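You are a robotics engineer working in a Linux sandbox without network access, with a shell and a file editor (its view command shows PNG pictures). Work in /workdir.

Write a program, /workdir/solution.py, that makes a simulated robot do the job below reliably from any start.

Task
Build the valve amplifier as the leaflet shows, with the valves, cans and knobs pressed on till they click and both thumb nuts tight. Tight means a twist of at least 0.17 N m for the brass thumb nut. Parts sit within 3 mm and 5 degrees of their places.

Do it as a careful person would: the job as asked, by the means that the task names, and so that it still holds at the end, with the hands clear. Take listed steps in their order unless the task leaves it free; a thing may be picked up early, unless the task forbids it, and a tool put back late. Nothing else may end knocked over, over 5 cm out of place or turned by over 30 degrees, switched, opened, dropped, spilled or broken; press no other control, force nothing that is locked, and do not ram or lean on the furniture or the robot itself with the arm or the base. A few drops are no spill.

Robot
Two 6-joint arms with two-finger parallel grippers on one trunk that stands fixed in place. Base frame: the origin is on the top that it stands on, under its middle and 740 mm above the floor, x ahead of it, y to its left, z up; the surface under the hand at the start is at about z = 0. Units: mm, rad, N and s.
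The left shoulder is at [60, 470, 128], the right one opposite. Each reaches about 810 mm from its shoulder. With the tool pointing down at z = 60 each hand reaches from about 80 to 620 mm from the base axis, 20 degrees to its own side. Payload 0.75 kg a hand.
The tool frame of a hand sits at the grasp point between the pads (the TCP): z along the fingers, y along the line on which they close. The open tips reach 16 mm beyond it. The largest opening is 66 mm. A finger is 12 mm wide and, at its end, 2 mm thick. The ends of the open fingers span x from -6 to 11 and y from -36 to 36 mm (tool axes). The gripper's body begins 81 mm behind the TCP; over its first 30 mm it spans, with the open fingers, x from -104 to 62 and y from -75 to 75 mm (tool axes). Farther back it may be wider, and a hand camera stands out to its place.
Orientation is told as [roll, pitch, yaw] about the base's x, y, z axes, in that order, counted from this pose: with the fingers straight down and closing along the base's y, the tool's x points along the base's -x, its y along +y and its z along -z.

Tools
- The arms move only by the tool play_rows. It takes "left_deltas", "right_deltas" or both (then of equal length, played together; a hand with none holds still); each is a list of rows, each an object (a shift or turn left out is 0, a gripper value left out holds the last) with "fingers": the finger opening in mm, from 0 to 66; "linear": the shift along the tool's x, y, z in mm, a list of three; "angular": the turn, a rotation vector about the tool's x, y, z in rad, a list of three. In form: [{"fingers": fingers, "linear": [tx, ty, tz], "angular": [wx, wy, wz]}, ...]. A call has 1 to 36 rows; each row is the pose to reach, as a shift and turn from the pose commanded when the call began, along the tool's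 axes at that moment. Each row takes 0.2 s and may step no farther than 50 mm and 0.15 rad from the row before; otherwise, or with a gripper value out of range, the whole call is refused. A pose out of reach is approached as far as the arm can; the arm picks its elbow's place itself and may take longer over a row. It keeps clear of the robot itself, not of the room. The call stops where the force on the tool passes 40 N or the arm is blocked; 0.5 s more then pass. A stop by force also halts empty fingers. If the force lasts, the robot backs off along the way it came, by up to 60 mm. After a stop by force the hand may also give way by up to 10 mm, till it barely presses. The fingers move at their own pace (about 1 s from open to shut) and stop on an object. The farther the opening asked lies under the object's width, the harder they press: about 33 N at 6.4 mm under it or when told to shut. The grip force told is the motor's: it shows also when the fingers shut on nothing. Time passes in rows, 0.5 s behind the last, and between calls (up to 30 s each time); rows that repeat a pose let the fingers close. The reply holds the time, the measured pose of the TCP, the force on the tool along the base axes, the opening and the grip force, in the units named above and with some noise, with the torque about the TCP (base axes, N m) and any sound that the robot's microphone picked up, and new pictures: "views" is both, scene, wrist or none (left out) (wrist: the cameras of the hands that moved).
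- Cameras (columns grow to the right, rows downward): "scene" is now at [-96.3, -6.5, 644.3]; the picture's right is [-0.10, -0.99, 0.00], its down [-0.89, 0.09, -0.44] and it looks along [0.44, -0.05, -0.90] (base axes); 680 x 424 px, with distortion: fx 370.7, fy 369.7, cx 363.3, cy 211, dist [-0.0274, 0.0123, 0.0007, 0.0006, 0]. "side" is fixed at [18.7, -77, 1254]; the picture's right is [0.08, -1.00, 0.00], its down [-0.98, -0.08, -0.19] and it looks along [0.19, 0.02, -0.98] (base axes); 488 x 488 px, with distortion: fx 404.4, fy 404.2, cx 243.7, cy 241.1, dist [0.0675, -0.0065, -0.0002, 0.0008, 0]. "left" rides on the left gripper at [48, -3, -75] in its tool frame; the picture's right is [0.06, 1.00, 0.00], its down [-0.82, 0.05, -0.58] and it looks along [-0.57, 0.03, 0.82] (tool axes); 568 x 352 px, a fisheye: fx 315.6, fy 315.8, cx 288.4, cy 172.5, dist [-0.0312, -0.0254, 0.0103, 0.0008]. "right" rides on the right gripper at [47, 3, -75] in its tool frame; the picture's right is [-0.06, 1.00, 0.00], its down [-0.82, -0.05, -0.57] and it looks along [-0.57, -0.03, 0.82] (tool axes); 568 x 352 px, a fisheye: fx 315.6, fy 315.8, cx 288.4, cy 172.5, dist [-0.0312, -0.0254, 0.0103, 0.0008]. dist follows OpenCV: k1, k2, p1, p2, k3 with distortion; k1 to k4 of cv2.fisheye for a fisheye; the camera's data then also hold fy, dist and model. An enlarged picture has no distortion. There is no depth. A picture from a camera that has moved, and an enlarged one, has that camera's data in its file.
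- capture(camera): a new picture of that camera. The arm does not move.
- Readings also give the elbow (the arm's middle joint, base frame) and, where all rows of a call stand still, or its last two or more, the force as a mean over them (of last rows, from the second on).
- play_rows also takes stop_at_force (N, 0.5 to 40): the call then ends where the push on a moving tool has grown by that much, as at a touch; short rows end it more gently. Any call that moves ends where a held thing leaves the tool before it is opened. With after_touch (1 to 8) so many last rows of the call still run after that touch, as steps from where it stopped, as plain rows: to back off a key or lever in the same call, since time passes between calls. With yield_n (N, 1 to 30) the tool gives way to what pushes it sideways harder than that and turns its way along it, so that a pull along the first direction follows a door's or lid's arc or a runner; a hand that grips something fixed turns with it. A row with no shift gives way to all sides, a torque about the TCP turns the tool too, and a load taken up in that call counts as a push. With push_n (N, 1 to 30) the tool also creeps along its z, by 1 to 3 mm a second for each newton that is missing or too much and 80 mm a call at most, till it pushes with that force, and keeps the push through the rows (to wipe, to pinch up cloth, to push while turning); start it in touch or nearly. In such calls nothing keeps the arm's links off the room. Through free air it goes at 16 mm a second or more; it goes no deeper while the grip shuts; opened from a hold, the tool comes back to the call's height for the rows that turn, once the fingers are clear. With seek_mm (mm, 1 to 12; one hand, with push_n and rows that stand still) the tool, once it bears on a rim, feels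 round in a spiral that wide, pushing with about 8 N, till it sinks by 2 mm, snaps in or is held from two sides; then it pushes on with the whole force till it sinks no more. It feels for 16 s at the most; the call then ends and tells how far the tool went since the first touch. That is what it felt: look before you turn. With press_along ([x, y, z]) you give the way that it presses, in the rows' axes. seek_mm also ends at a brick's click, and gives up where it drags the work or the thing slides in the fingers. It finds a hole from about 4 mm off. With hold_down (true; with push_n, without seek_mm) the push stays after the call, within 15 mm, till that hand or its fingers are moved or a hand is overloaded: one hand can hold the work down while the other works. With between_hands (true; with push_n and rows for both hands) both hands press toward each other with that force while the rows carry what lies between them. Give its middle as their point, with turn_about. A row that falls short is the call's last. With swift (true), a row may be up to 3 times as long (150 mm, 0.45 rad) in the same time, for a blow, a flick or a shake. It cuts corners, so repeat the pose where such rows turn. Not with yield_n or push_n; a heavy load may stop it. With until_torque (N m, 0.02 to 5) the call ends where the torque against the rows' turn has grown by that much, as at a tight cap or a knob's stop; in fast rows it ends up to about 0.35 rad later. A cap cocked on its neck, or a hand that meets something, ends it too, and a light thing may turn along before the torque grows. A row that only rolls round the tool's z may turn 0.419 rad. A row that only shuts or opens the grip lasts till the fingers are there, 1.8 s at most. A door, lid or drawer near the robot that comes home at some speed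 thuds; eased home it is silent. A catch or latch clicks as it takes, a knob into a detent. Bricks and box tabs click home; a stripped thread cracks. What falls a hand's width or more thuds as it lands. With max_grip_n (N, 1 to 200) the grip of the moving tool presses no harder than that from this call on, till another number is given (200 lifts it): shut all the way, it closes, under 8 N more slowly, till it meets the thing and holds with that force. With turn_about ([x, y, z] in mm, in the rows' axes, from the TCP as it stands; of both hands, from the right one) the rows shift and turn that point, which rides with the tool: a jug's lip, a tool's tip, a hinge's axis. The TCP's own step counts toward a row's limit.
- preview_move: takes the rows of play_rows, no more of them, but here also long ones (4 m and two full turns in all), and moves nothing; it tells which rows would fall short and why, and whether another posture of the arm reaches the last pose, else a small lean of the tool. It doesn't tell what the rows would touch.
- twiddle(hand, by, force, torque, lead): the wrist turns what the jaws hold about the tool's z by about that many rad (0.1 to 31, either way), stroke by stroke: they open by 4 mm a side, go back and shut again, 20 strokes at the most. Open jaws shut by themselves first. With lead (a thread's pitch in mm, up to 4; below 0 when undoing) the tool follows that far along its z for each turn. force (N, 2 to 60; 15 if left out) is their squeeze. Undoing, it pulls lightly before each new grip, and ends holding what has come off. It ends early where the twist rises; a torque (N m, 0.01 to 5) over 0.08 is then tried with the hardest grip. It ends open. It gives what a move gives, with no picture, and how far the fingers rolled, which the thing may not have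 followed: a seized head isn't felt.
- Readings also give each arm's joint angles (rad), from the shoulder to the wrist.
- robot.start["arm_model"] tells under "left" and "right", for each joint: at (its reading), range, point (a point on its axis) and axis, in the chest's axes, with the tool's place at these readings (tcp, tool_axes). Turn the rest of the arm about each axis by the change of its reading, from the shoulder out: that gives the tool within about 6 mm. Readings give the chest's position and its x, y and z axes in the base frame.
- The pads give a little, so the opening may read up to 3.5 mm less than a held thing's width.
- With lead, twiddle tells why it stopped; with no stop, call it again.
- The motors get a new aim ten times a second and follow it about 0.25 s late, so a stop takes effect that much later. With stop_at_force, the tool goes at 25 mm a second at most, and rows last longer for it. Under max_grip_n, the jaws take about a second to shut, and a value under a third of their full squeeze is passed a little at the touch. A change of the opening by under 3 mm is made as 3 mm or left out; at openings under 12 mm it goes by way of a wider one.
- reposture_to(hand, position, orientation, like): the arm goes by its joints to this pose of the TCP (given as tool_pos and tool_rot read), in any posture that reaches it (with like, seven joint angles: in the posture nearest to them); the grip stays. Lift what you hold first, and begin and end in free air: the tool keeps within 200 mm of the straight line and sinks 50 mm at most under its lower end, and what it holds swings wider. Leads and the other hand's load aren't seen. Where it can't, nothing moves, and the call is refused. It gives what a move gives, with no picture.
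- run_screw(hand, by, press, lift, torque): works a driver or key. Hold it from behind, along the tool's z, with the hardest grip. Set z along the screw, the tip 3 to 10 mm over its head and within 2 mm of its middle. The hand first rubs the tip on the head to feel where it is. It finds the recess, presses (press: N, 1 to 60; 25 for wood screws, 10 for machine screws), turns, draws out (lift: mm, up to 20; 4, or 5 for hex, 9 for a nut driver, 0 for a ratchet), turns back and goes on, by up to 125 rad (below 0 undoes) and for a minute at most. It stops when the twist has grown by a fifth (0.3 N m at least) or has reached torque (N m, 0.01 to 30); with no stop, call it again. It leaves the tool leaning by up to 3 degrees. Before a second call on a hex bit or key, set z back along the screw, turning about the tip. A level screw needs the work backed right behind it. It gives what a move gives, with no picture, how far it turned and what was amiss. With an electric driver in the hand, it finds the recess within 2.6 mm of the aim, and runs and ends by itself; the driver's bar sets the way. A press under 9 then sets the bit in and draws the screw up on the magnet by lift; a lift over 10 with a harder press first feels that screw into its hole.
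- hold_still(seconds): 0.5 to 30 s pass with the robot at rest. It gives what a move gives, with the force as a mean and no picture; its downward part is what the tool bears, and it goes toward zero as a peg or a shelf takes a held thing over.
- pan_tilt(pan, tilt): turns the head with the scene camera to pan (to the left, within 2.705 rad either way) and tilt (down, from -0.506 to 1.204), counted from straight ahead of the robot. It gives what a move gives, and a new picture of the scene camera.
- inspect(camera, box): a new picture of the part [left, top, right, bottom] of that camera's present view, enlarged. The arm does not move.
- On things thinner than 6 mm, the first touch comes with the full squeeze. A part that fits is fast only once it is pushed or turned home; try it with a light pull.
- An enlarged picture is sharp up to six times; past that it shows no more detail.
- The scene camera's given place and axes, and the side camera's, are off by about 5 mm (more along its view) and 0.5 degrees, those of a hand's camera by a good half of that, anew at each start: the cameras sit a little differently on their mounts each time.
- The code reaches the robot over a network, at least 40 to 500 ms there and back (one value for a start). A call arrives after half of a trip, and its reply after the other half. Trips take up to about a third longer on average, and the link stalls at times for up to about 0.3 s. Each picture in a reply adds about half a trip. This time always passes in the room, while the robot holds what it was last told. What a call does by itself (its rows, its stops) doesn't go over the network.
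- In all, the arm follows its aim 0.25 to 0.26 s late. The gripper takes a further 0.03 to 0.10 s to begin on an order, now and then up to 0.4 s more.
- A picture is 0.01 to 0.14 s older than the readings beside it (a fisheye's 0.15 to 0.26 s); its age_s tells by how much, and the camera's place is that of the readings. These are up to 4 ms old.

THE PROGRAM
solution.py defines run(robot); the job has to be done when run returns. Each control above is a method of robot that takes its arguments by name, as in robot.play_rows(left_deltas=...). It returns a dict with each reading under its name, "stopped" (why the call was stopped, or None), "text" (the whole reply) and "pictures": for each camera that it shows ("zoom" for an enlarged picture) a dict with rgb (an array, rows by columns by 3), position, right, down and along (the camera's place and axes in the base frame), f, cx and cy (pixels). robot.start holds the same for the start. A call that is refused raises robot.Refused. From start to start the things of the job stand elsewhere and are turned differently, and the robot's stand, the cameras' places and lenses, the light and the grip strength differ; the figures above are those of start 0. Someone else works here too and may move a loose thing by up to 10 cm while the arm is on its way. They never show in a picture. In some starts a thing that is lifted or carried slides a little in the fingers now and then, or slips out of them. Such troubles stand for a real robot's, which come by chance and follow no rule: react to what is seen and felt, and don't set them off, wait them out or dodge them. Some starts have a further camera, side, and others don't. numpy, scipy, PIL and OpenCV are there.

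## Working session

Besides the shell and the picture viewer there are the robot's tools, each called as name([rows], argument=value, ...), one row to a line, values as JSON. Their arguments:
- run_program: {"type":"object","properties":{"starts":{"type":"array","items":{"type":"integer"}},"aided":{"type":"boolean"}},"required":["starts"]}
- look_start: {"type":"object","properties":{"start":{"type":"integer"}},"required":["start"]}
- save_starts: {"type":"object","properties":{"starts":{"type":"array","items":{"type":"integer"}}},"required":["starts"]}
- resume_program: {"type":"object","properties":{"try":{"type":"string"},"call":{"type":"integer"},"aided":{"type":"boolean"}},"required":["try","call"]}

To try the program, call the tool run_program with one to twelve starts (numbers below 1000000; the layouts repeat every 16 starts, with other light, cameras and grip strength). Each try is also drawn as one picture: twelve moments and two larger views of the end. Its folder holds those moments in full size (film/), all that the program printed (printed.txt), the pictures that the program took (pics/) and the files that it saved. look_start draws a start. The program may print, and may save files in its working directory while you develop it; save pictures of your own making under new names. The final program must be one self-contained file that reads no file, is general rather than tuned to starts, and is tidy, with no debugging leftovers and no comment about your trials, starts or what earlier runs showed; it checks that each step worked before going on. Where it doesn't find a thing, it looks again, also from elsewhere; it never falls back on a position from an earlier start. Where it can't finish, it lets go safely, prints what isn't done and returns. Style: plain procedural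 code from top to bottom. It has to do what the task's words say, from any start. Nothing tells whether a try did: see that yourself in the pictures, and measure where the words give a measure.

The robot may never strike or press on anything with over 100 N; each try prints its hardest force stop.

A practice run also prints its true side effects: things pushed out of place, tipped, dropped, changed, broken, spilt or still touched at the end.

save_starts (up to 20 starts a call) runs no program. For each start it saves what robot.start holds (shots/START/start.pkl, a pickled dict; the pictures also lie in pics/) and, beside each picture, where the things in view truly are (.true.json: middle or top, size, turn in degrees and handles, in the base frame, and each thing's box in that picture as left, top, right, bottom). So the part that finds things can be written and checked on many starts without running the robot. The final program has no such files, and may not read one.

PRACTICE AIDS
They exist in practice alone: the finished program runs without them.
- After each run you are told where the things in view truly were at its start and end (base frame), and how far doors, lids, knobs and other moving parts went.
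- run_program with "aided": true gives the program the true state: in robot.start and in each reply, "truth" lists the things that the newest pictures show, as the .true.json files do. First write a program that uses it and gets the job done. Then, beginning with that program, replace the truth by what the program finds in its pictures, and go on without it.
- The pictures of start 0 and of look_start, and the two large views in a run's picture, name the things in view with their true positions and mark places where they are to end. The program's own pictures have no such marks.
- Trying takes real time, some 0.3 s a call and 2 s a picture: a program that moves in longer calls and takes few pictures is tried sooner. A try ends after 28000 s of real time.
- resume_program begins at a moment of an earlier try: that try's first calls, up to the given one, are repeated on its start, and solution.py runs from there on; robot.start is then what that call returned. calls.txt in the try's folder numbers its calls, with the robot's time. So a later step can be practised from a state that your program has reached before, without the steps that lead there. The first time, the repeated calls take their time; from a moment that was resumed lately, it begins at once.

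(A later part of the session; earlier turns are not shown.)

View /workdir/runs/042_start118/film/09_2069s.png

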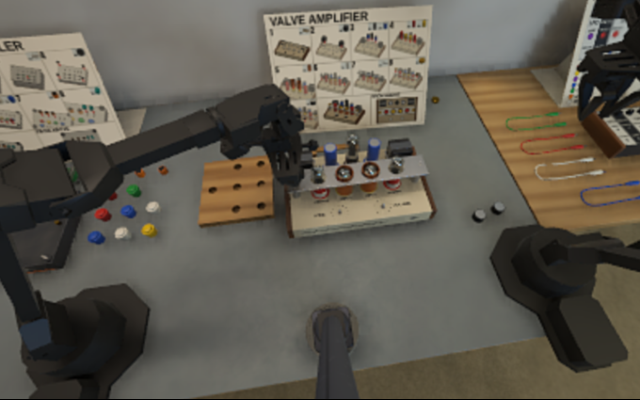

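```bash
cd /workdir && cat > ends2.py <<'E'
"""first/last film frames blended: things that moved show as colour fringes"""
import sys,glob,cv2,numpy as np
ims=[]
for r in sys.argv[1:]:
  for d in sorted(glob.glob(f'runs/{r}_start*'),key=lambda d:int(d.split('start')[1])):
    fs=sorted(glob.glob(d+'/film/*.png'))
    if not fs: continue
    a,b=[cv2.imread(f,0) for f in (fs[0],fs[-1])]
    im=np.dstack([b,b,a])[0:300,100:600]
    im=cv2.resize(im,(400,240),interpolation=cv2.INTER_AREA)
    cv2.putText(im,r+':'+d.split('start')[1],(4,232),0,.6,(255,0,255),2); ims.append(im)
while len(ims)%4: ims.append(ims[0]*0)
cv2.imwrite('v/a.png',np.vstack([np.hstack(ims[i:i+4]) for i in range(0,len(ims),4)]))
E
python3 ends2.py 040 042; sed -n 200,250p src/55_find.py; cat src/60_pick.py
```

```text
    marks = [] if kind is GUARD else list(signs(view, sign, kind.half.min(), spot[2] + 15)[:10])
    if isinstance(kind.sign, tuple):
        marks += list(usual_marks(view, kind, spot[2])[:3])
    rough = [guess for at in marks for guess in guesses([view], kind, at, 20, ANY_TILT, levels_near(at, 28))[:4]]
    return finds(view, kind, rough)


def find_leaflet(view):
    """The frame of the leaflet's foot, with z running up the sheet; None where none is seen."""
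    wide = patch(view, cube((600, -100, 100), (180, 480, 100)), 0.45)
    offsets = grid((-100, -48), (100, 48), 4.0).reshape(-1, 3)
    tried = []
    for y, yaw in itertools.product(range(-300, 200, 100), np.arange(-0.15, 0.16, 0.025)):
        pose = shift(540, y) @ turn(Z, yaw) @ turn(Y, LEAFLET_LEAN)
        scores = rough_scores(wide, LEAFLET, pose, offsets)
        tried.append((scores.max(), shift(*offsets[scores.argmax()]) @ pose))
    score, pose = max(tried, key=lambda t: t[0])
    note("leaflet", score, pose[:2, 3], heading(pose[:2, 0]))  # dev
    return pose if score > 0.3 else None


def known(kind):
    return [part for part in S.loose if part.kind is kind]


def still_to_fit(kind):
    return sum(other is kind for other, _ in STEPS[len(S.fitted):])


def forget(part):
    S.loose = [other for other in S.loose if other is not part]


def survey():
    """Look over the whole table for the loose parts; those that the head cannot see well are kept as they were."""
    for hand in (LEFT, RIGHT):
        park(hand)
    follow_chassis()
    view = panorama(WORK_AREA)
    S.table_tint = np.median(tint_of(colours_at(view, grid((100, -500), (520, 330), 10))), (0, 1))
    if S.leaflet is None:
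        S.leaflet = find_leaflet(view)
    S.loose = [part for part in S.loose
               if on_chassis(part) or behind_fixtures(view, apply(part.pose, part_points(part.kind))).any()]
    for kind in KINDS:
        missing = still_to_fit(kind) - len(known(kind))
        if missing > 0:
            new = [part for part in detect(view, kind) if not any(overlap(view, part, old) for old in known(kind))]
            S.loose += new[:missing]
    note("survey", [(p.kind.name[:9], middle_of(p.kind, p.pose).round().astype(int).tolist(), round(float(p.score), 2)) for p in S.loose])  # dev

# ---------------------------------------------------------------- picking up

FIT, PASS, MOVE = "to fit it", "to hand it over", "to move it"
BACK_OFF = 45.0
RACK_TOP = 30.0
DETOUR = 22.0  # what putting a part down and taking it anew costs, in mm of room for the fingers


def not_table(view, points):
    """Which of these points a view shows in another colour than the table's."""
    off = tint_of(cv2.GaussianBlur(colours_at(view, points), (0, 0), 0.8)) - S.table_tint
    return (length(off[..., :2]) > 0.17) | (off[..., 2] < -0.9) | (off[..., 2] > 0.35)


def clutter_round(view, part):
    """From a view from above, a map of how far each place round a part is from anything else; below zero on it."""
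    corner = middle_of(part.kind, part.pose)[:2] - 240
    points = grid(corner, corner + 480, 2.0, 18)
    pixels, scale = project(view, points).reshape(-1, 2), pixels_per_mm(view, part.pose[:3, 3])
    taken = not_table(view, points) & colours_at(view, points).any(-1)
    for cover in [apply(part.pose, p.points) for p in part.kind.shape] + view.hidden_by:
        taken &= ~within(pixels, silhouette(view, cover), -3.5 * scale).reshape(taken.shape)
    taken = ndimage.binary_opening(taken)
    cells = ndimage.distance_transform_edt(~taken) - ndimage.distance_transform_edt(taken)
    return Record(corner=corner, gaps=2 * cells - 3)


def from_clutter(points, clutter):
    """How far points are from the things on such a map, all taken to be as high as the valves' rack."""
    cells = np.clip((points[..., :2] - clutter.corner) / 2 + 0.5, 0, len(clutter.gaps) - 1).astype(int)
    return np.maximum(clutter.gaps[cells[..., 0], cells[..., 1]].clip(-8, 30), points[..., 2] - RACK_TOP)


def lowest_tip(tools, width):
    return apply(tools, finger_points(width, (0,)).reshape(-1, 3))[..., 2].min(-1)


def room_to_grip(tools, width, solids):
    """Like room_for_hand, but the fingertips also have to stay above the table."""
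    return np.minimum(room_for_hand(tools, width, solids), 20 * (lowest_tip(tools, width) - 1.5))


def gap_to_grip(tools, width, clutter):
    return from_clutter(apply(tools, finger_points(width).reshape(-1, 3)), clutter).min(-1)


def grips(heights, turns, leans, offsets=(0,), flips=(0,)):
    """Tool poses in a part's frame: at a height, from a side, leaning from its axis, and held back."""
    height, side, lean, offset, flip = np.array(list(itertools.product(heights, turns, leans, offsets, flips))).T
    return shift(z=height) @ turn(Z, side) @ turn(Y, lean) @ shift(z=offset) @ DOWN @ turn(Z, flip)


def lean_of(tools):
    """How far each tool is from pointing straight down."""
    return np.arccos(-tools[..., 2, 2].clip(-1, 1))


def width_at(kind, grip):
    if not kind.is_round:
        return 2 * kind.half[abs(grip[..., :2, 1]).argmax(-1)]
    return np.where(grip[..., 2, 3] < 34, 2 * kind.half[0], kind.width)


def reach_for(hand, tools, back=BACK_OFF):
    return np.minimum(joint_room(motors_for(hand, tools)), joint_room(motors_for(hand, tools @ shift(z=-back))))


def seat_turns(kind, seat):
    """The poses, all equally right, that a part may have in its seat."""
    return S.chassis @ seat @ turn(Z, around(36 if kind.is_round else 2))


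def reach_at_seat(hand, tools, kind, seat):
    above = shift(z=entry_depth(kind, seat) + 20) @ tools
    return np.minimum(joint_room(motors_for(hand, tools)), joint_room(motors_for(hand, above)))


def top_grips(hand, kind, seat):
    """The grips from above, each with its cost in mm of room; infinite where it cannot fit the part."""
    if kind is GUARD:
        choices = grips([kind.grip, TIP + 2], around(2), (0, 0.13, -0.13, 0.26, -0.26))
        choices = (choices[:, None] @ turn(X, np.linspace(-0.12, 0.12, 7))).reshape(-1, 4, 4)
    else:
        choices = grips([kind.grip], around(24 if kind.is_round else 4), (0, 0.13, -0.13, 0.26, -0.26, 0.39, -0.39))
    if seat is None:
        return choices, np.full(len(choices), np.inf)
    reach = reach_at_seat(hand, seat_turns(kind, seat)[:, None] @ choices, kind, seat).max(0)
    fits = (reach > 0) & ((lean_of(choices) < 0.01) | (kind is not NUT))
    askew = abs(choices[:, 2, 1])  # a plate held askew by its edges tips out of the grip easily
    shallow = choices[:, 2, 3] - kind.grip
    cost = 20 * lean_of(choices) + 80 * askew + 2 * shallow + 40 * np.maximum(0.3 - reach, 0)
    return choices, np.where(fits, cost, np.inf)


def fitting_hand(kind, seat):
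    return min((RIGHT, LEFT), key=lambda hand: top_grips(hand, kind, seat)[1].min())


def releases(kind, grip):
    """How a part in this grip (or in several) can be left on the table: for each face that it can rest on, its pose
    there, the poses from which it falls on that face, and their costs; infinite where the hand has no room."""
    quarters = np.array((1, -1) if kind.plugs_in else (0, 2) if kind is GUARD else (0, 1, -1, 2))
    faces = quarters if kind.most_tilt == np.pi else np.fmod(quarters, 2)  # a tube is the same either way up
    standing = np.arctan2(2 * kind.half.min(), kind.height)
    shares = np.linspace(-0.5, 0.5, 7)
    tilts = np.pi / 2 * quarters[:, None] + np.where(quarters % 2, np.pi / 2 - standing, standing)[:, None] * shares
    spin = np.pi / 2 - heading(grip[..., None, None, :3, 1])
    spun = turn(Z, spin if kind.is_round else np.pi / 2 * np.round(spin / (np.pi / 2))) @ shift(z=-kind.height / 2)
    rests, poses = (shift(z=-lowest(kind, pose)) @ pose
                    for pose in (turn(Y, np.pi / 2 * faces[:, None]) @ spun, turn(Y, tilts) @ spun))
    tools = poses @ grip[..., None, None, :, :]
    drop = np.maximum(2 - lowest_tip(tools, kind.width), 0)
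    cost = DETOUR * (abs(faces[:, None]) * (not kind.plugs_in) + abs(shares)) + 15 * drop
    possible = (room_for_hand(shift(z=drop) @ tools, kind.width, []) > 0) & (lean_of(tools) < 1.15) & (drop < 9)
    return rests[..., 0, :, :], shift(z=drop) @ poses, np.where(possible, cost, np.inf)


def side_grips(hand, kind, pose, seat):
    """The grips that can only move a part, turn it over or hand it on, with their uses and costs."""
    sides = heading(pose[2, :2]) + around(32) if kind.is_round else around(4)
    if kind.plugs_in:
        leans = (0.8, 0.95, 1.17, 1.37, np.pi / 2, 1.77, 1.97, 2.2, 2.35, 2.8)
        choices = grips(np.arange(21, kind.height - 14, 5.0), sides, leans, (6, 10), (0, np.pi))
        lean, height = lean_of(choices), choices[:, 2, 3]
        passes = (height < kind.height - 41) & (lean > 1.3) & (lean < 2.4) & (hand == LEFT and seat is not None)
        cost = 6 * lean_of(pose @ choices) + 5 * abs(np.cos(lean)) + np.where(passes, 0.05 * height, DETOUR)
        return choices, np.where(passes, PASS, MOVE), cost
    heights = body_height(kind) + max(kind.height / 2 - 16, 3) * np.array((-1, 0, 1))
    choices = grips(heights, (0,), np.linspace(0.2 * np.pi, np.pi, 17), (6, 9, 12, 14), (0, np.pi))
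    shallow = apply(inverse(choices), (0, 0, body_height(kind)))[:, 2]
    cost = np.tile(DETOUR + releases(kind, choices)[2].min((1, 2)) + 0.8 * np.maximum(shallow - 8, 0), len(sides))
    choices = (turn(Z, sides)[:, None] @ choices).reshape(-1, 4, 4)
    return choices, np.full(len(choices), MOVE), cost + 6 * lean_of(pose @ choices)


def grip_choices(hand, kind, pose, seat):
    """The grips that this hand can reach, each with what it is good for and what it costs in mm of room."""
    choices, cost = top_grips(hand, kind, seat)
    uses = np.where(np.isfinite(cost), FIT, MOVE)
    cost = np.where(uses == FIT, cost, DETOUR * (3 if kind.plugs_in else 1) + 20 * lean_of(choices))
    if kind is not GUARD and (kind.plugs_in or pose[2, 2] < 0.97):
        choices, uses, cost = map(np.concatenate, zip((choices, uses, cost), side_grips(hand, kind, pose, seat)))
    tools = pose @ choices
    usable = np.isfinite(cost) & (lean_of(tools) < 1.05) & (abs(tools[:, 2, 1]) < 0.6) & (reach_for(hand, tools) > 0)
    return choices[usable], uses[usable], cost[usable]


def clear_of_robot(hand, tool):
    """Ask the robot whether its own body leaves room for a grip and for the way into it."""
    for pose in (tool, tool @ shift(z=-BACK_OFF)):
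        closer = shift(*4 * unit(SHOULDER[hand] - pose[:3, 3]) * (1, 1, 0)) @ pose
        rows = rows_to(hand, links(hand, motors_for(hand, closer[None]))[2])
        if "no clear posture" in act("preview_move", **{hand + "_deltas": rows})["text"]:
            return False
    return True


def choose_grip(hand, part, seat, clutter=None):
    """The best grip for this hand, with its use, its worth and how wide the fingers may open."""
    choices, uses, cost = grip_choices(hand, part.kind, part.pose, seat)
    if not len(choices):
        return Record(hand=hand, worth=-np.inf, room=-np.inf, gap=-np.inf)
    tools, widths, solids = part.pose @ choices, width_at(part.kind, choices), obstacles(part)
    motors, reach, (room, gap) = motors_for(hand, tools), reach_for(hand, tools), np.zeros((2, len(choices)))
    for width in np.unique(widths):
        alike = widths == width
        room[alike] = room_to_grip(tools[alike], width + 8, solids)
        gap[alike] = np.minimum(room[alike], gap_to_grip(tools[alike], width + 8, clutter) if clutter else 20)
    for tried in S.tried_grips:
        cost = cost + 15 * np.exp(-(length(to_vector(inverse(tried) @ tools) / (20, 20, 20, 0.4, 0.4, 0.4))) ** 2)
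    if part.kind is TRANSFORMER:
        cost = cost + 0.15 * np.maximum(stretch(hand, motors) - 500, 0)
    worth = (np.minimum(gap, 7) + 1.5 * np.minimum(gap, 0) + 3 * np.minimum(room, 0) - cost
             - 20 * np.maximum(0.25 - reach, 0) - 0.3 * abs(motors - S.arms[hand].goal).sum(1))
    ranked = np.argsort(-worth)[:30]
    best = next((index for index in ranked if not clutter or clear_of_robot(hand, tools[index])), ranked[0])
    note("  grip", hand, uses[best], choices[best][2, 3], "lean", lean_of(choices[best]), lean_of(tools[best]), "room", room[best], gap[best], gap.max(), "cost", cost[best], "reach", reach[best], stretch(hand, motors[best])) if clutter else 0  # dev
    return Record(hand=hand, pose=choices[best], use=uses[best], worth=worth[best], room=room[best], gap=gap[best],
                  opening=min(widths[best] + 8 + np.clip(2 * gap[best] - 4, 0, 8), WIDE_OPEN))


def plan_nudge(hand, part, clutter):
    """Where the shut fingertips can start, and which shift of them gives a part most room; None where none helps."""
    kind, solids = part.kind, obstacles(part)
    middle, ground = middle_of(kind, part.pose), max(lowest(kind, part.pose), 0)
    headings, steps = heading(part.pose[:2, 2]) + around(16), np.arange(0, 170, 10.0)
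    ways = circle(1, 0, headings)
    outline_points = apply(part.pose, part_points(kind)) * (1, 1, 0) + (0, 0, 10 if ground < 15 else ground + 25)
    swept = outline_points + (ways[:, None] * steps[:, None])[:, :, None]
    room = np.minimum(distance(swept, solids, 25.0), from_clutter(swept, clutter) + 3).min(-1)
    gains = room - room[0, 0] + 4 * np.minimum(np.minimum.accumulate(room, 1) - min(room[0, 0], 0), 0) - 0.04 * steps
    way, height, along, across, spin = np.array(list(itertools.product(
        range(16), np.linspace(4, 1.55 * (middle[2] - ground), 3), (-0.35, 0, 0.35), (-0.3, 0, 0.3), around(4)))).T
    way = way.astype(int)
    tools = (shift(*middle[:2], ground + height) @ turn(Z, headings[way]) @ turn(Y, along) @ turn(X, across)
             @ turn(Z, spin) @ DOWN @ shift(z=-TIP))
    fingers, backs = apply(tools, finger_points(0).reshape(-1, 3)), np.zeros(len(tools))
    for _ in range(45):
        drawn_back = fingers - (backs[:, None] * ways[way])[:, None]
        backs += 2.0 * (distance(drawn_back, [part_solid(kind, part.pose)]).min(-1) < 2)
    far = steps[gains.argmax(1)][way] + 3
    path = shift(*np.moveaxis((np.linspace(0, far, 5) - backs)[..., None] * ways[way], -1, 0)) @ tools
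    gap = np.minimum(room_to_grip(path, 0, solids), gap_to_grip(path, 0, clutter) + 3).min(0)
    usable = (reach_for(hand, path).min(0) > 0) & (gap > -2) & (gains.max(1)[way] > 4)
    worth = (gains.max(1)[way] + 2 * np.minimum(gap, 5) - 0.3 * height - 5 * (abs(along) + abs(across))
             + np.random.default_rng(S.attempts).normal(0, 2, 16)[way])
    best = np.where(usable, worth, -np.inf).argmax()
    note("  nudge", hand, usable.sum(), "room", room[0, 0], "gain", gains.max(1)[way[best]], "way", ways[way[best]], far[best], "tip", height[best], along[best], across[best], spin[best], "gap", gap[best])  # dev
    return (path[0, best], far[best] * ways[way[best]]) if usable.any() else None


def nudge(hand, part):
    """Push a part out of a tight place with the shut fingertips. Tells whether a way to do so was found."""
    middle = middle_of(part.kind, part.pose)
    look_from(hand, viewpoint(hand, middle, 0, 330, obstacles(part)))
    plan = plan_nudge(hand, part, clutter_round(look(hand, cube(middle, (150, 150, 0))), part))
    if plan is None:
        return False
    start, step = plan
    set_fingers(hand, 0)
    approach(hand, start @ shift(z=-BACK_OFF))
    if not reach_in(hand, start):
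        raise Trouble(f"the fingers met something before they were behind the {part.kind.name}")
    slide(hand, shift(*step) @ start, stop_at_force=18)
    part.pose = shift(*(tool_now(hand) - start)[:2, 3] - 3 * unit(step)[:2]) @ part.pose
    S.lost_at, S.tried_grips = middle_of(part.kind, part.pose), []
    let_go(hand)
    return True


def grips_well(hand, held):
    return -5 < opening(hand) - width_at(held.kind, inverse(held.pose)) < 3


def check_grip(hand):
    held = S.arms[hand].held
    if opening(hand) < 8:
        lose_hold(hand)
    if not grips_well(hand, held):
        raise Trouble(f"the {hand} hand does not hold the {held.kind.name} as it should")


def close_on(hand, kind, pose, use):
    set_fingers(hand, 0)
    held = Record(kind=kind, pose=inverse(tool_now(hand)) @ pose, use=use, tries=0)
    note("closed", hand, opening(hand), held.pose[:3, 3])  # dev
    if not grips_well(hand, held):
        raise Trouble(f"the {hand} hand did not get hold of the {kind.name}")
    S.arms[hand].held = held


def measure_held(hand):
    """Find, with the hand's camera and the head's, how the part lies between the fingers: it may have slid or swung."""
    check_grip(hand)
    held, tool = S.arms[hand].held, tool_now(hand)
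    kind = held.kind
    views = [look_at_part(camera, kind, tool @ held.pose, 18) for camera in (hand, SCENE)]
    box = apply(tool @ held.pose, cube((0, 0, kind.height / 2), (*kind.half + 24, kind.height / 2 + 20)))
    wide, close = patches(views, box, 1.3), patches(views, box, 4.0)
    centred = shift(y=-middle_of(kind, held.pose)[1]) @ held.pose
    slides = grid((-12, -12), (12, 18), 1.5).reshape(-1, 3)[:, [0, 2, 1]] @ tool[:3, :3].T
    tried = []
    for swing in np.arange(-0.5, 0.51, 0.05):
        swung = tool @ turn(Y, swing) @ centred
        scores = sum(rough_scores(view, kind.shape, swung, slides) for view in wide).reshape(17, 21)
        for index in np.flatnonzero(scores == ndimage.maximum_filter(scores, 3)):
            tried.append((scores.flat[index] * (1 - 0.2 * abs(swing)), shift(*slides[index]) @ swung))
    starts = [tool @ centred] + [pose for _, pose in sorted(tried, key=lambda t: -t[0])[:16]]
    fits = [refine(close, kind.shape, start, tool, (3, 0.5, 3, 0.005, 0.08, 0.005)) for start in starts]
    pose, scores = fits[np.argmax([scores.sum() * (1 if index else 1.06) for index, (_, scores) in enumerate(fits)])]
    note("held", hand, scores, to_vector(inverse(tool) @ pose @ inverse(held.pose)), [round(float(f[1].mean()), 2) for f in fits[:5]]); seen("held", views, kind, pose)  # dev
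    if scores.max() < 0.25:
        raise Trouble(f"the {kind.name} cannot be made out in the {hand} hand")
    held.pose = inverse(tool) @ pose


def pick(hand, part, seat):
    """Pick a loose part up or, where it lies too tight for that, push it clear."""
    kind = part.kind
    views = examine(hand, part)
    S.lost_at = middle_of(kind, part.pose)
    plan = choose_grip(hand, part, seat, clutter_round(views[0], part))
    if plan.gap < (0 if S.tried_grips else -5) and nudge(hand, part):
        return
    if plan.room < -10:
        raise Trouble(f"there is no room to grip the {kind.name}")
    S.tried_grips.append(part.pose @ plan.pose)
    approach(hand, part.pose @ plan.pose @ shift(z=-BACK_OFF))
    views.append(look_at_part(hand, kind, part.pose))
    before = part.pose  # dev
    part.pose = fit_resting(views, kind, part.pose).pose
    score = fit_resting(views[-1:], kind, part.pose).score
    note("last look", score, middle_of(kind, part.pose) - middle_of(kind, before)); seen("last", views[-1:], kind, part.pose)  # dev
    if score < 0.25:
        raise Trouble(f"the {kind.name} has been moved")
    set_fingers(hand, plan.opening)
    slide(hand, part.pose @ plan.pose @ shift(z=-BACK_OFF + 8))
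    if not reach_in(hand, part.pose @ plan.pose):
        raise Trouble(f"the fingers met something before they were round the {kind.name}")
    close_on(hand, kind, part.pose, plan.use)
    forget(part)
    S.tried_grips = []
    lift(hand, BACK_OFF)
    check_grip(hand)


def lift(hand, height):
    """Raise the hand straight up, as far as it reaches."""
    ends = shift(z=np.linspace(height, 0, 6)) @ tool_goal(hand)
    slide(hand, ends[(joint_room(motors_for(hand, ends)) > -0.1).argmax()])


def meeting_poses(held, seat):
    """Tool poses of both hands for passing a part from the left hand to the right one's fitting grip."""
    choices, cost = top_grips(RIGHT, held.kind, seat)
    choices = choices[cost <= cost.min() + 1]
    giver = hand_solids(inverse(held.pose), opening(LEFT) + 14)
    taker = np.concatenate([finger_points(held.kind.width + 14).reshape(-1, 3), BODY])
    gaps = distance(apply(choices, taker), giver).min(-1)
    random, tries = np.random.default_rng(S.attempts), 3000
    chosen = random.choice(np.argsort(-np.minimum(gaps, 12))[:10], tries)
    lefts = (shift(*random.uniform((240, -40, 70), (420, 180, 190), (tries, 3)).T)
             @ turn(Z, random.normal(np.pi / 2, 0.6, tries)) @ turn(Y, random.uniform(0.3, 1.3, tries))
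             @ DOWN @ turn(Z, random.uniform(-np.pi, np.pi, tries)))
    rights = lefts @ held.pose @ choices[chosen]
    reach = np.minimum(reach_for(LEFT, lefts), reach_for(RIGHT, rights, BACK_OFF + 40))
    lefts, rights, gaps, reach = (values[reach > 0.05] for values in (lefts, rights, gaps[chosen], reach))
    way_in = [room_for_hand(rights @ shift(z=-back), WIDE_OPEN, obstacles()) for back in (0, BACK_OFF + 40)]
    room = np.minimum.reduce([room_on_the_way(LEFT, lefts, obstacles()), *way_in])
    twist = abs(motors_for(LEFT, lefts)[:, 3]) + abs(motors_for(RIGHT, rights)[:, 3])
    worth = (np.minimum(room, 30) + 3 * np.minimum(gaps, 12) + 30 * np.minimum(reach, 0.3)
             - 0.12 * lefts[:, 2, 3] - 3 * twist)
    if not len(worth) or gaps[worth.argmax()] < 2 or room[worth.argmax()] < 15:
        raise Trouble(f"the hands cannot meet over the {held.kind.name}")
    best = worth.argmax()
    note("meeting", len(worth), lefts[best][:3, 3], lefts[best][:3, 2], rights[best][:3, 2], "gap", gaps[best], "room", room[best], reach[best], twist[best])  # dev
    return lefts[best], inverse(lefts[best] @ held.pose) @ rights[best]


def hand_over(seat):
    """Pass the part from the left hand to the right one."""
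    held = S.arms[LEFT].held
    for _ in range(3):
        left, grip = meeting_poses(held, seat)
        before = held.pose
        approach(LEFT, left)
        measure_held(LEFT)
        if moved(held.kind, before, held.pose) < 8:
            break
    pose = tool_now(LEFT) @ held.pose
    travel(RIGHT, motors_for(RIGHT, pose @ grip @ shift(z=-BACK_OFF - 40)), fingers=WIDE_OPEN)
    settle(RIGHT, pose @ grip @ shift(z=-BACK_OFF))
    check_grip(LEFT)
    views = [look_at_part(RIGHT, held.kind, pose)]
    close = patches(views, cube(middle_of(held.kind, pose), held.kind.height / 2 + 15), 4.0)
    before = pose  # dev
    doubt, reaches = (2, 2, 1, 0.01, 0.01, 0.005), (3, 2, 1.5, 1, 0.7, 0.5, 0.3)
    pose, _ = refine(close, held.kind.shape, pose, pose @ grip, doubt, reaches)
    note("right sees", _[0], to_vector(inverse(before @ grip) @ pose @ grip)); seen("meet", views, held.kind, pose)  # dev
    set_fingers(RIGHT, held.kind.width + 14)
    settle(RIGHT, pose @ grip @ shift(z=-BACK_OFF + 8))
    if not reach_in(RIGHT, pose @ grip):
        raise Trouble(f"the right hand did not get round the {held.kind.name}")
    check_grip(LEFT)
    close_on(RIGHT, held.kind, pose, FIT)
    let_go(LEFT)
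    park(LEFT)


def moved(kind, before, after):
    """How far apart two poses of a part put its surface."""
    return length(apply(after, part_points(kind)) - apply(before, part_points(kind))).max()


def let_go(hand):
    """Open the fingers and draw the hand back along them."""
    S.arms[hand].held = None
    set_fingers(hand, min(opening(hand) + 12, WIDE_OPEN))
    ends = tool_goal(hand) @ shift(z=np.linspace(-BACK_OFF, 0, 6))
    slide(hand, ends[(joint_room(motors_for(hand, ends)) > -0.1).argmax()])


def free_spots(kind, hand, taker):
    """Spots on the table that suit a part which one hand puts down and another picks up, with their worth."""
    spots = grid((90, -500), (520, 330), 5.0)
    taken = ndimage.binary_opening(not_table(panorama(WORK_AREA, 2), spots))
    free = 5.0 * ndimage.distance_transform_edt(np.pad(~taken, 1))[1:-1, 1:-1]
    free = np.minimum(free, distance(spots + (0, 0, 10), obstacles(), 200.0))
    worth = (np.minimum(free - max(kind.half.max(), kind.height / 2), 35)
             - 0.5 * np.maximum(abs(length((spots - SHOULDER[taker])[..., :2]) - 400) - 130, 0)
             - 0.5 * np.maximum(length((spots - SHOULDER[hand])[..., :2]) - 540, 0))
    order = np.argsort(-worth.ravel())[:600:8]
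    return spots.reshape(-1, 3)[order], worth.ravel()[order]


def set_down(hand, seat):
    """Put the held part on a free piece of table, in the way that it is best picked up from."""
    held = S.arms[hand].held
    kind, grip = held.kind, inverse(held.pose)
    taker = LEFT if kind.plugs_in else fitting_hand(kind, seat)
    spots, spot_worth = free_spots(kind, hand, taker)
    choices = []
    for (rest, poses, cost), facing in itertools.product(zip(*releases(kind, grip)), around(8)):
        places = shift(*spots.T) @ turn(Z, facing)
        tools = places[:, None] @ poses[np.isfinite(cost)] @ grip
        reach, room = reach_for(hand, tools), room_for_hand(tools, opening(hand) + 12, obstacles())
        worth = spot_worth[:, None] + np.minimum(room, 8) + 40 * np.minimum(reach, 0.3) - cost[np.isfinite(cost)]
        worth[(reach < 0) | (room < 0)] = -np.inf
        if np.isfinite(worth).any():
            best = np.unravel_index(worth.argmax(), worth.shape)
            part = Record(kind=kind, pose=places[best[0]] @ rest, score=0.5)
            choices.append((worth[best] + max(choose_grip(taker, part, seat).worth, -150), tools[best], part))
    if not choices:
        raise Trouble(f"there is no free place to put the {kind.name} down")
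    worth, tool, part = max(choices, key=lambda c: c[0])
    note("set down", hand, middle_of(kind, part.pose), part.pose[:3, 2], (tool @ held.pose)[:3, 2], worth, tool[:3, 2], len(choices))  # dev
    approach(hand, shift(z=BACK_OFF) @ tool)
    with contextlib.suppress(Trouble):
        measure_held(hand)
    sink = min(lowest(kind, tool @ held.pose) + 1.5, lowest_tip(tool, opening(hand)))
    slide(hand, shift(z=-sink) @ tool, stop_at_force=8)
    S.loose.append(part)
    S.lost_at = middle_of(kind, part.pose)
    let_go(hand)


def best_plan(parts, seat):
    """Which of these parts to take, with which hand and how."""
    plans = [(choose_grip(hand, part, seat), part) for part in parts for hand in (LEFT, RIGHT)]
    plan, part = max(plans, key=lambda p: p[0].worth + 20 * p[1].score)
    if plan.worth == -np.inf:
        raise Trouble(f"the {part.kind.name} is out of reach")
    return plan, part


def standing_in_the_way(plan, part):
    """The standing parts that the hand would knock over on this grip."""
    return [other for other in S.loose if other is not part and other.pose[2, 2] > 0.9 and other.kind.height > 40
            and room_for_hand(part.pose @ plan.pose, plan.opening, [part_solid(other.kind, other.pose)]) < 1]


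def holder():
    return next((hand for hand in (RIGHT, LEFT) if S.arms[hand].held), None)


def fetch(kind, seat):
    """Get a part of this kind into a hand that can fit it; tells which hand that is."""
    for _ in range(12):
        hand = holder()
        if hand is None:
            if not known(kind):
                search(kind)
            plan, part = best_plan([part for part in known(kind) if on_chassis(part)] or known(kind), seat)
            in_the_way = standing_in_the_way(plan, part)
            if in_the_way:
                plan, part = best_plan(in_the_way, None)
            pick(plan.hand, part, None if in_the_way else seat)
            continue
        held = S.arms[hand].held
        held.tries += 1
        if held.use == MOVE or held.tries > 2:
            set_down(hand, seat if held.kind is kind else None)
        elif held.use == PASS:
            hand_over(seat)
        else:
            return hand
    raise Trouble(f"no good grip on the {kind.name} was had")
```

View /workdir/v/a.png

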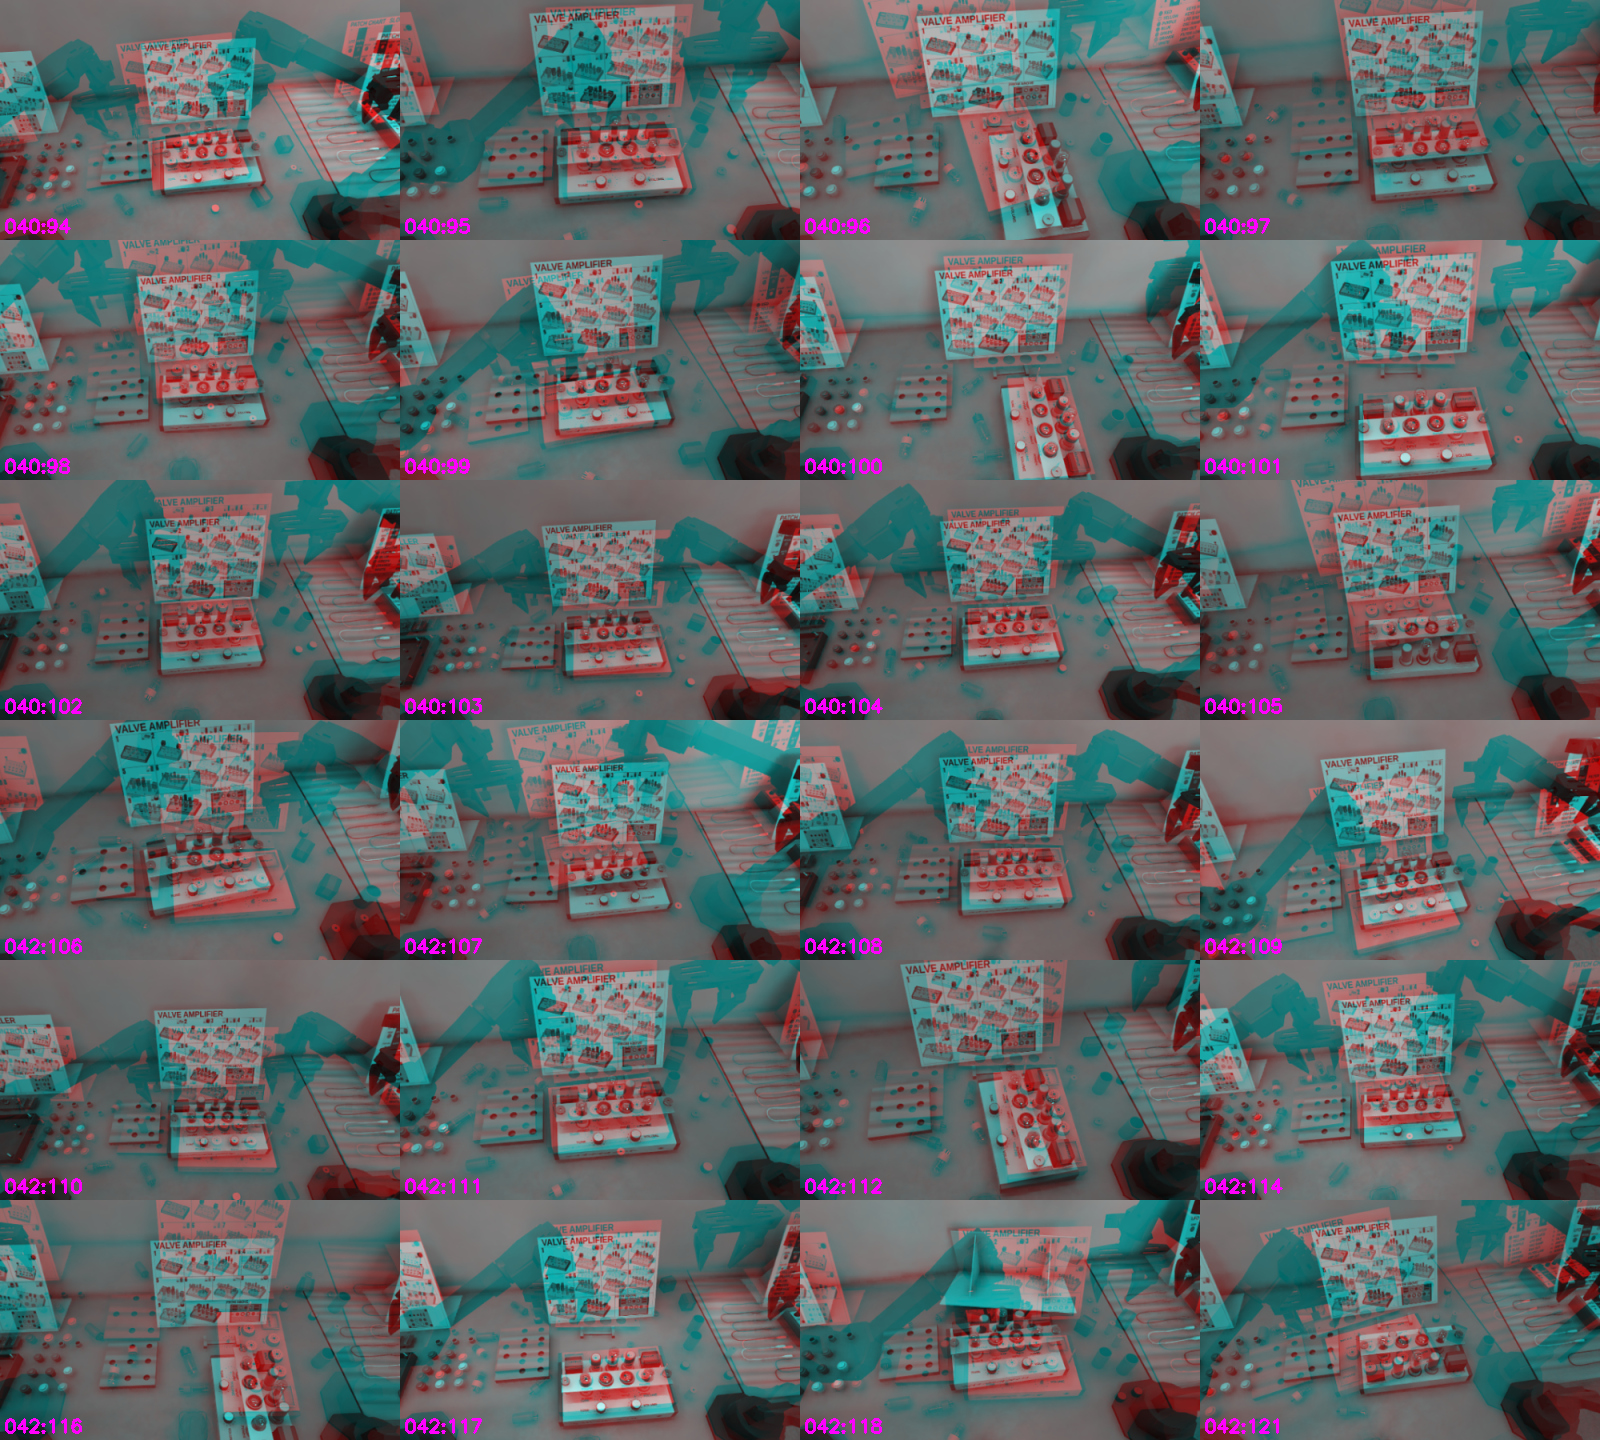

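```bash
cd /workdir && sed -i 's/(fs\[0\],fs\[-1\])/(fs[2],fs[-1])/' ends2.py && python3 ends2.py 040 042; grep -h "leaflet" runs/04[02]_start*/log.txt runs/03[4-9]_start*/log.txt 2>/dev/null | head -60; for s in 6 22 38 54 70 86 102 118; do ls -d runs/*_start$s 2>/dev/null; done | tr '\n' ' '
```

```text
[63 91s] leaflet 0.77 [ 548. -108.] -0.03
[63 94s] leaflet 0.78 [ 560. -100.] -0.03
[63 102s] leaflet 0.85 [ 544. -104.] -0.03
[63 94s] leaflet 0.87 [488. -92.] -0.03
[63 98s] leaflet 0.73 [552. -96.] -0.03
[63 88s] leaflet 0.83 [ 552. -104.] -0.03
[63 114s] leaflet 0.81 [548. -76.] -0.03
[63 92s] leaflet 0.76 [ 552. -100.] -0.00
[63 90s] leaflet 0.89 [540. -96.] -0.00
[63 109s] leaflet 0.82 [ 532. -104.] -0.03
[63 105s] leaflet 0.76 [ 536. -144.] -0.05
[63 92s] leaflet 0.82 [ 528. -100.] -0.00
[63 93s] leaflet 0.90 [ 544. -108.] -0.00
[63 123s] leaflet 0.91 [ 528. -104.] -0.00
[63 99s] leaflet 0.78 [ 528. -136.] -0.05
[63 101s] leaflet 0.81 [ 544. -104.] -0.03
[63 90s] leaflet 0.81 [ 552. -104.] -0.03
[63 84s] leaflet 0.82 [ 544. -100.] -0.00
[63 95s] leaflet 0.78 [ 556. -100.] -0.03
[63 87s] leaflet 0.79 [ 552. -100.] -0.03
[63 91s] leaflet 0.77 [552. -96.] -0.03
[63 88s] leaflet 0.82 [492. -96.] -0.00
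[63 94s] leaflet 0.73 [548. -92.] -0.03
[63 91s] leaflet 0.83 [ 544. -104.] -0.03
[63 100s] leaflet 0.83 [548. -76.] -0.00
[63 83s] leaflet 0.78 [ 548. -148.] -0.03
[63 105s] leaflet 0.78 [552. -92.] -0.00
[63 91s] leaflet 0.88 [ 528. -100.] -0.03
[63 92s] leaflet 0.75 [ 560. -108.] -0.03
[63 93s] leaflet 0.91 [ 548. -104.] -0.00
[63 97s] leaflet 0.75 [ 544. -136.] -0.03
[63 91s] leaflet 0.80 [ 552. -100.] -0.00
[63 112s] leaflet 0.82 [ 540. -100.] -0.03
[63 97s] leaflet 0.78 [ 536. -100.] -0.00
[63 90s] leaflet 0.77 [ 552. -104.] -0.03
[63 99s] leaflet 0.72 [544. -96.] -0.03
[63 94s] leaflet 0.78 [ 548. -100.] -0.03
[63 91s] leaflet 0.84 [ 508. -100.] -0.03
runs/005_start6 runs/006_start6 runs/024_start6 runs/028_start6 runs/007_start22 runs/009_start38 runs/033_start54 runs/036_start70 runs/038_start86 runs/040_start102 runs/041_start118 runs/042_start118 
```

View /workdir/v/a.png

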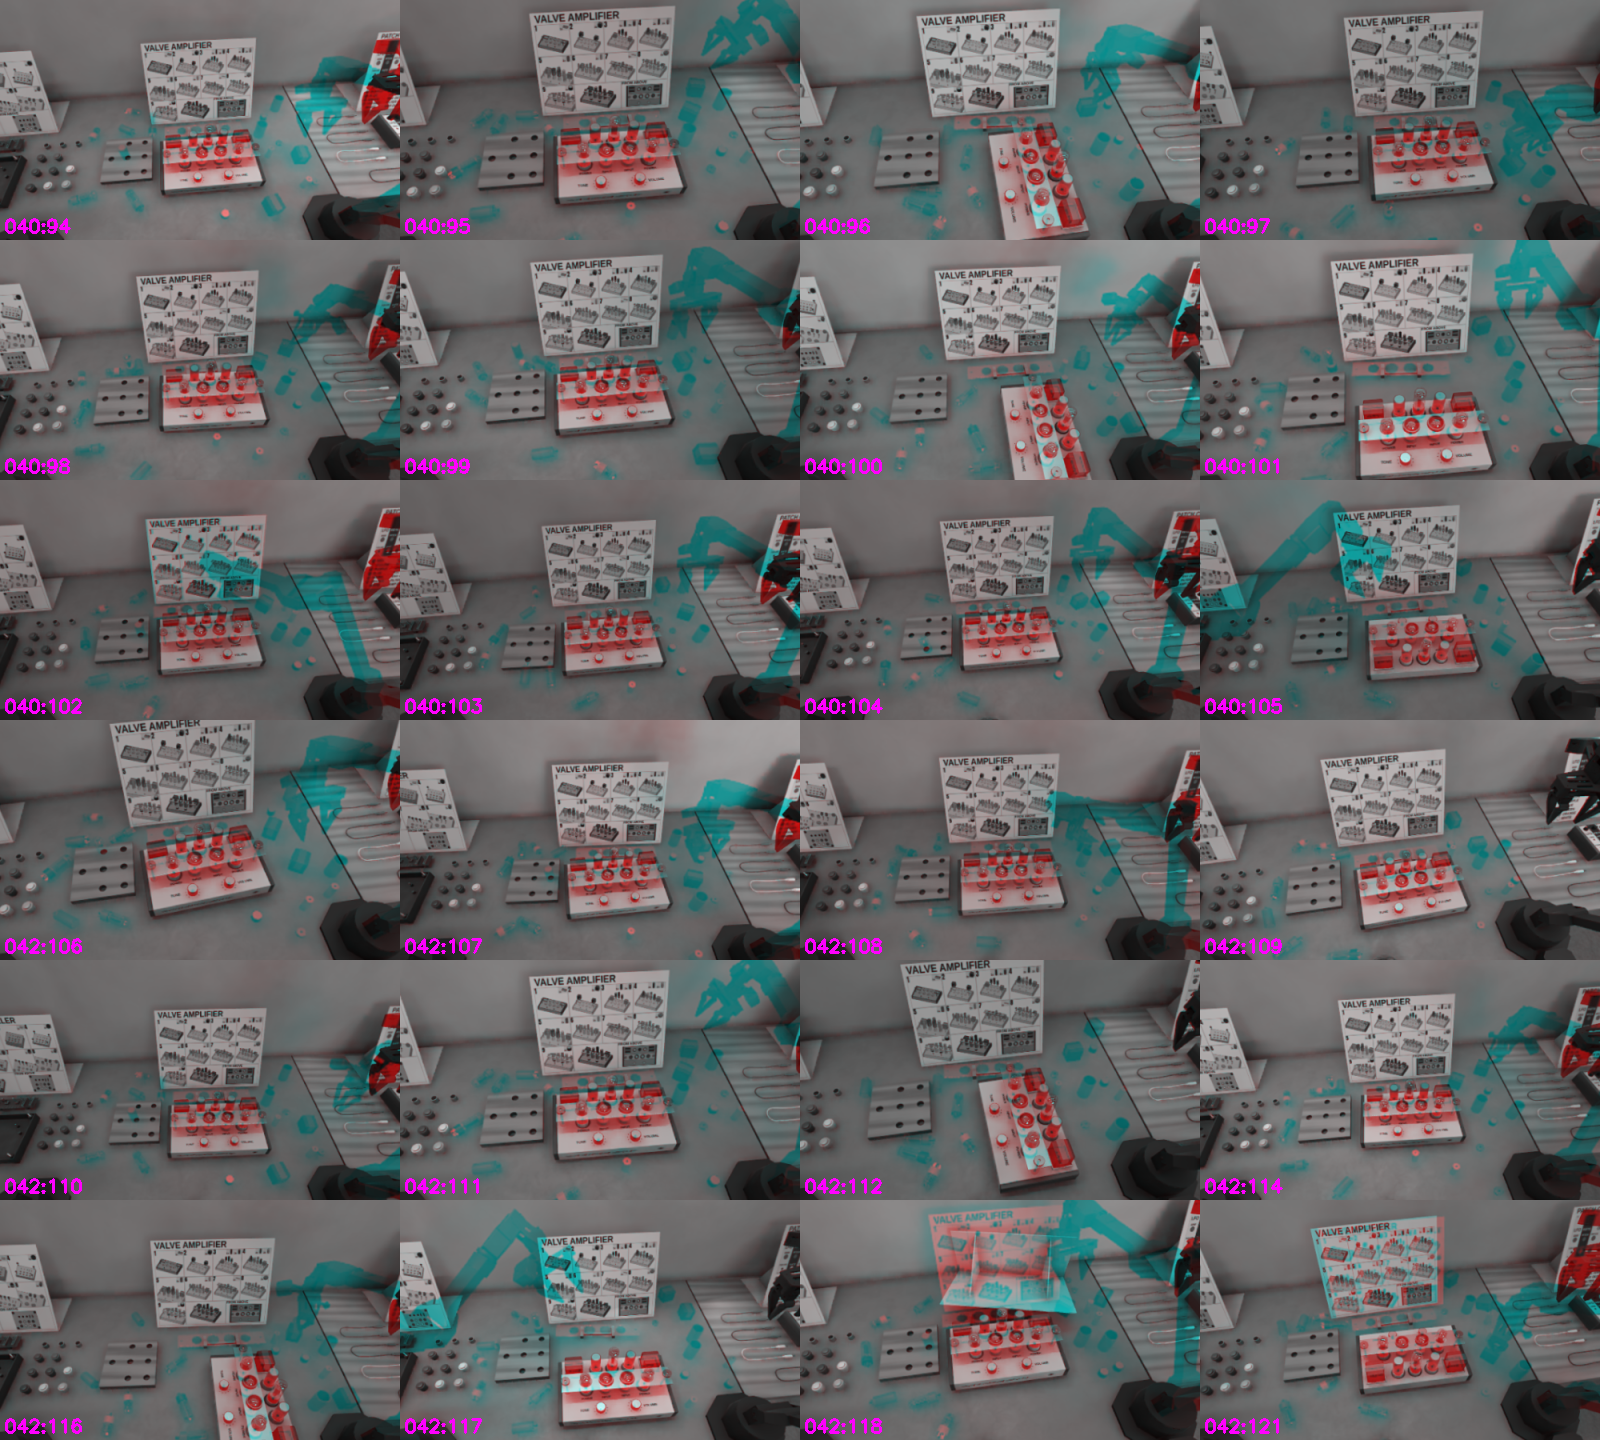

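```bash
cd /workdir && ls -d runs/02[4-9]_* runs/03* | awk -F_ '{print $1}' | uniq -c | tr '\n' ' '; python3 ends2.py 033 034 036 038; head -5 runs/042_start118/calls.txt | cut -c1-300; sed -n 1,12p src/55_find.py; grep -n "def viewpoint" -A42 src/*.py | cut -d- -f3- | cut -c1-160
```

```text
      8 runs/024       1 runs/025       1 runs/026       1 runs/027       8 runs/028       4 runs/029       1 runs/030       2 runs/031      12 runs/032      10 runs/033       3 runs/034       1 runs/035       4 runs/036      12 runs/037      10 runs/038       1 runs/039 1 0.9 s reposture_to
2 5.5 s play_rows
3 6.5 s reposture_to
4 9.3 s play_rows
5 10.6 s pan_tilt
# ---------------------------------------------------------------- finding the parts

LEAFLET = [piece(cube((0, 0, LEAFLET_SLANT / 2), (0, LEAFLET_HALF, LEAFLET_SLANT / 2)), PAPER)]
TABLE_LOW, TABLE_HIGH = np.array([-50, -620]), np.array([720, 440])
ANY_FACE, ANY_TILT = np.linspace(0, np.pi, 3), np.linspace(0, np.pi, 13)
WIDE_OPEN = 66.0
SHEEN = "the sheen of a metal rod"


def colours_at(view, points):
    pixels = np.float32(project(view, points))
    return np.float32(cv2.remap(view.rgb, pixels[..., 0], pixels[..., 1], cv2.INTER_LINEAR) / S.white[view.camera])
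src/55_find.py:252:def viewpoint(hand, point, slant, far, solids, across=(0, 0, 0)):
    """Motor angles from which the hand's camera sees a point at about this slant, best from across a direction."""
    random, tries = np.random.default_rng(S.attempts), 2500
    slants = abs(slant + random.normal(0, 0.25, tries))
    cameras = (shift(*point) @ turn(Z, random.uniform(-np.pi, np.pi, tries)) @ turn(Y, slants) @ shift(z=far) @ DOWN
               @ turn(Z, random.uniform(-np.pi, np.pi, tries)))
    tools = cameras @ turn(X, -0.17) @ inverse(S.arms[hand].mount)
    motors = motors_for(hand, tools)
    usable = joint_room(motors) > 0.03
    ways, tools, motors = -cameras[usable, :3, 2], tools[usable], motors[usable]
    sight = distance(point + ways[:, None] * np.arange(21, far, 12.0)[:, None], solids).min(-1)
    room = room_for_hand(tools, WIDE_OPEN, solids)
    cost = (1.5 * abs(slants[usable] - slant) + 0.5 * abs(ways @ across) + 0.05 * abs(motors - S.arms[hand].goal).sum(1)
            + 0.03 * np.maximum(18 - sight, 0) + 0.01 * np.maximum(160 - stretch(hand, motors), 0))
    if not (room > 22).any():
        raise Trouble(f"the {hand} hand has no room to look at the place")
    return motors[np.where(room > 22, cost, np.inf).argmin()]


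def look_from(hand, motors):
    park(other_than(hand))
    travel(hand, motors, fingers=WIDE_OPEN)
    set_fingers(hand, WIDE_OPEN)


def look_at_part(camera, kind, pose, margin=22):
    points = apply(pose, part_points(kind))
    return look(camera, np.concatenate([points + step for step in cube((0, 0, 0), (margin, margin, 0))[::2]]))


def examine(hand, part):
    """Look at a loose part from above and from the side, and bring its pose up to date; where it is gone, forget it."""
    kind, middle, views = part.kind, middle_of(part.kind, part.pose), []
    axis = part.pose[:3, 2] * (1, 1, 0)
    across = np.cross(axis, UP) if kind in (KNOB, NUT) else axis  # only their faces tell which way round these two lie
    for slant in (0, 0.7):
        look_from(hand, viewpoint(hand, middle, slant, 190 + 0.8 * kind.half.max(), obstacles(part), across))
        views.append(look_at_part(hand, kind, part.pose, 35))
    fits, mark = [fit_resting(views, kind, part.pose)], apply(part.pose, kind.mark)
    as_thought = (14, ANY_FACE, [max(lowest(kind, part.pose), 0)], 4)
    any_way = (20, ANY_TILT, levels_near(middle, 11), 12)
    for reach, tilts, levels, count in (as_thought, any_way):
        fits += [fit_resting(views, kind, pose) for _, pose in guesses(views, kind, mark, reach, tilts, levels)[:count]]
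```

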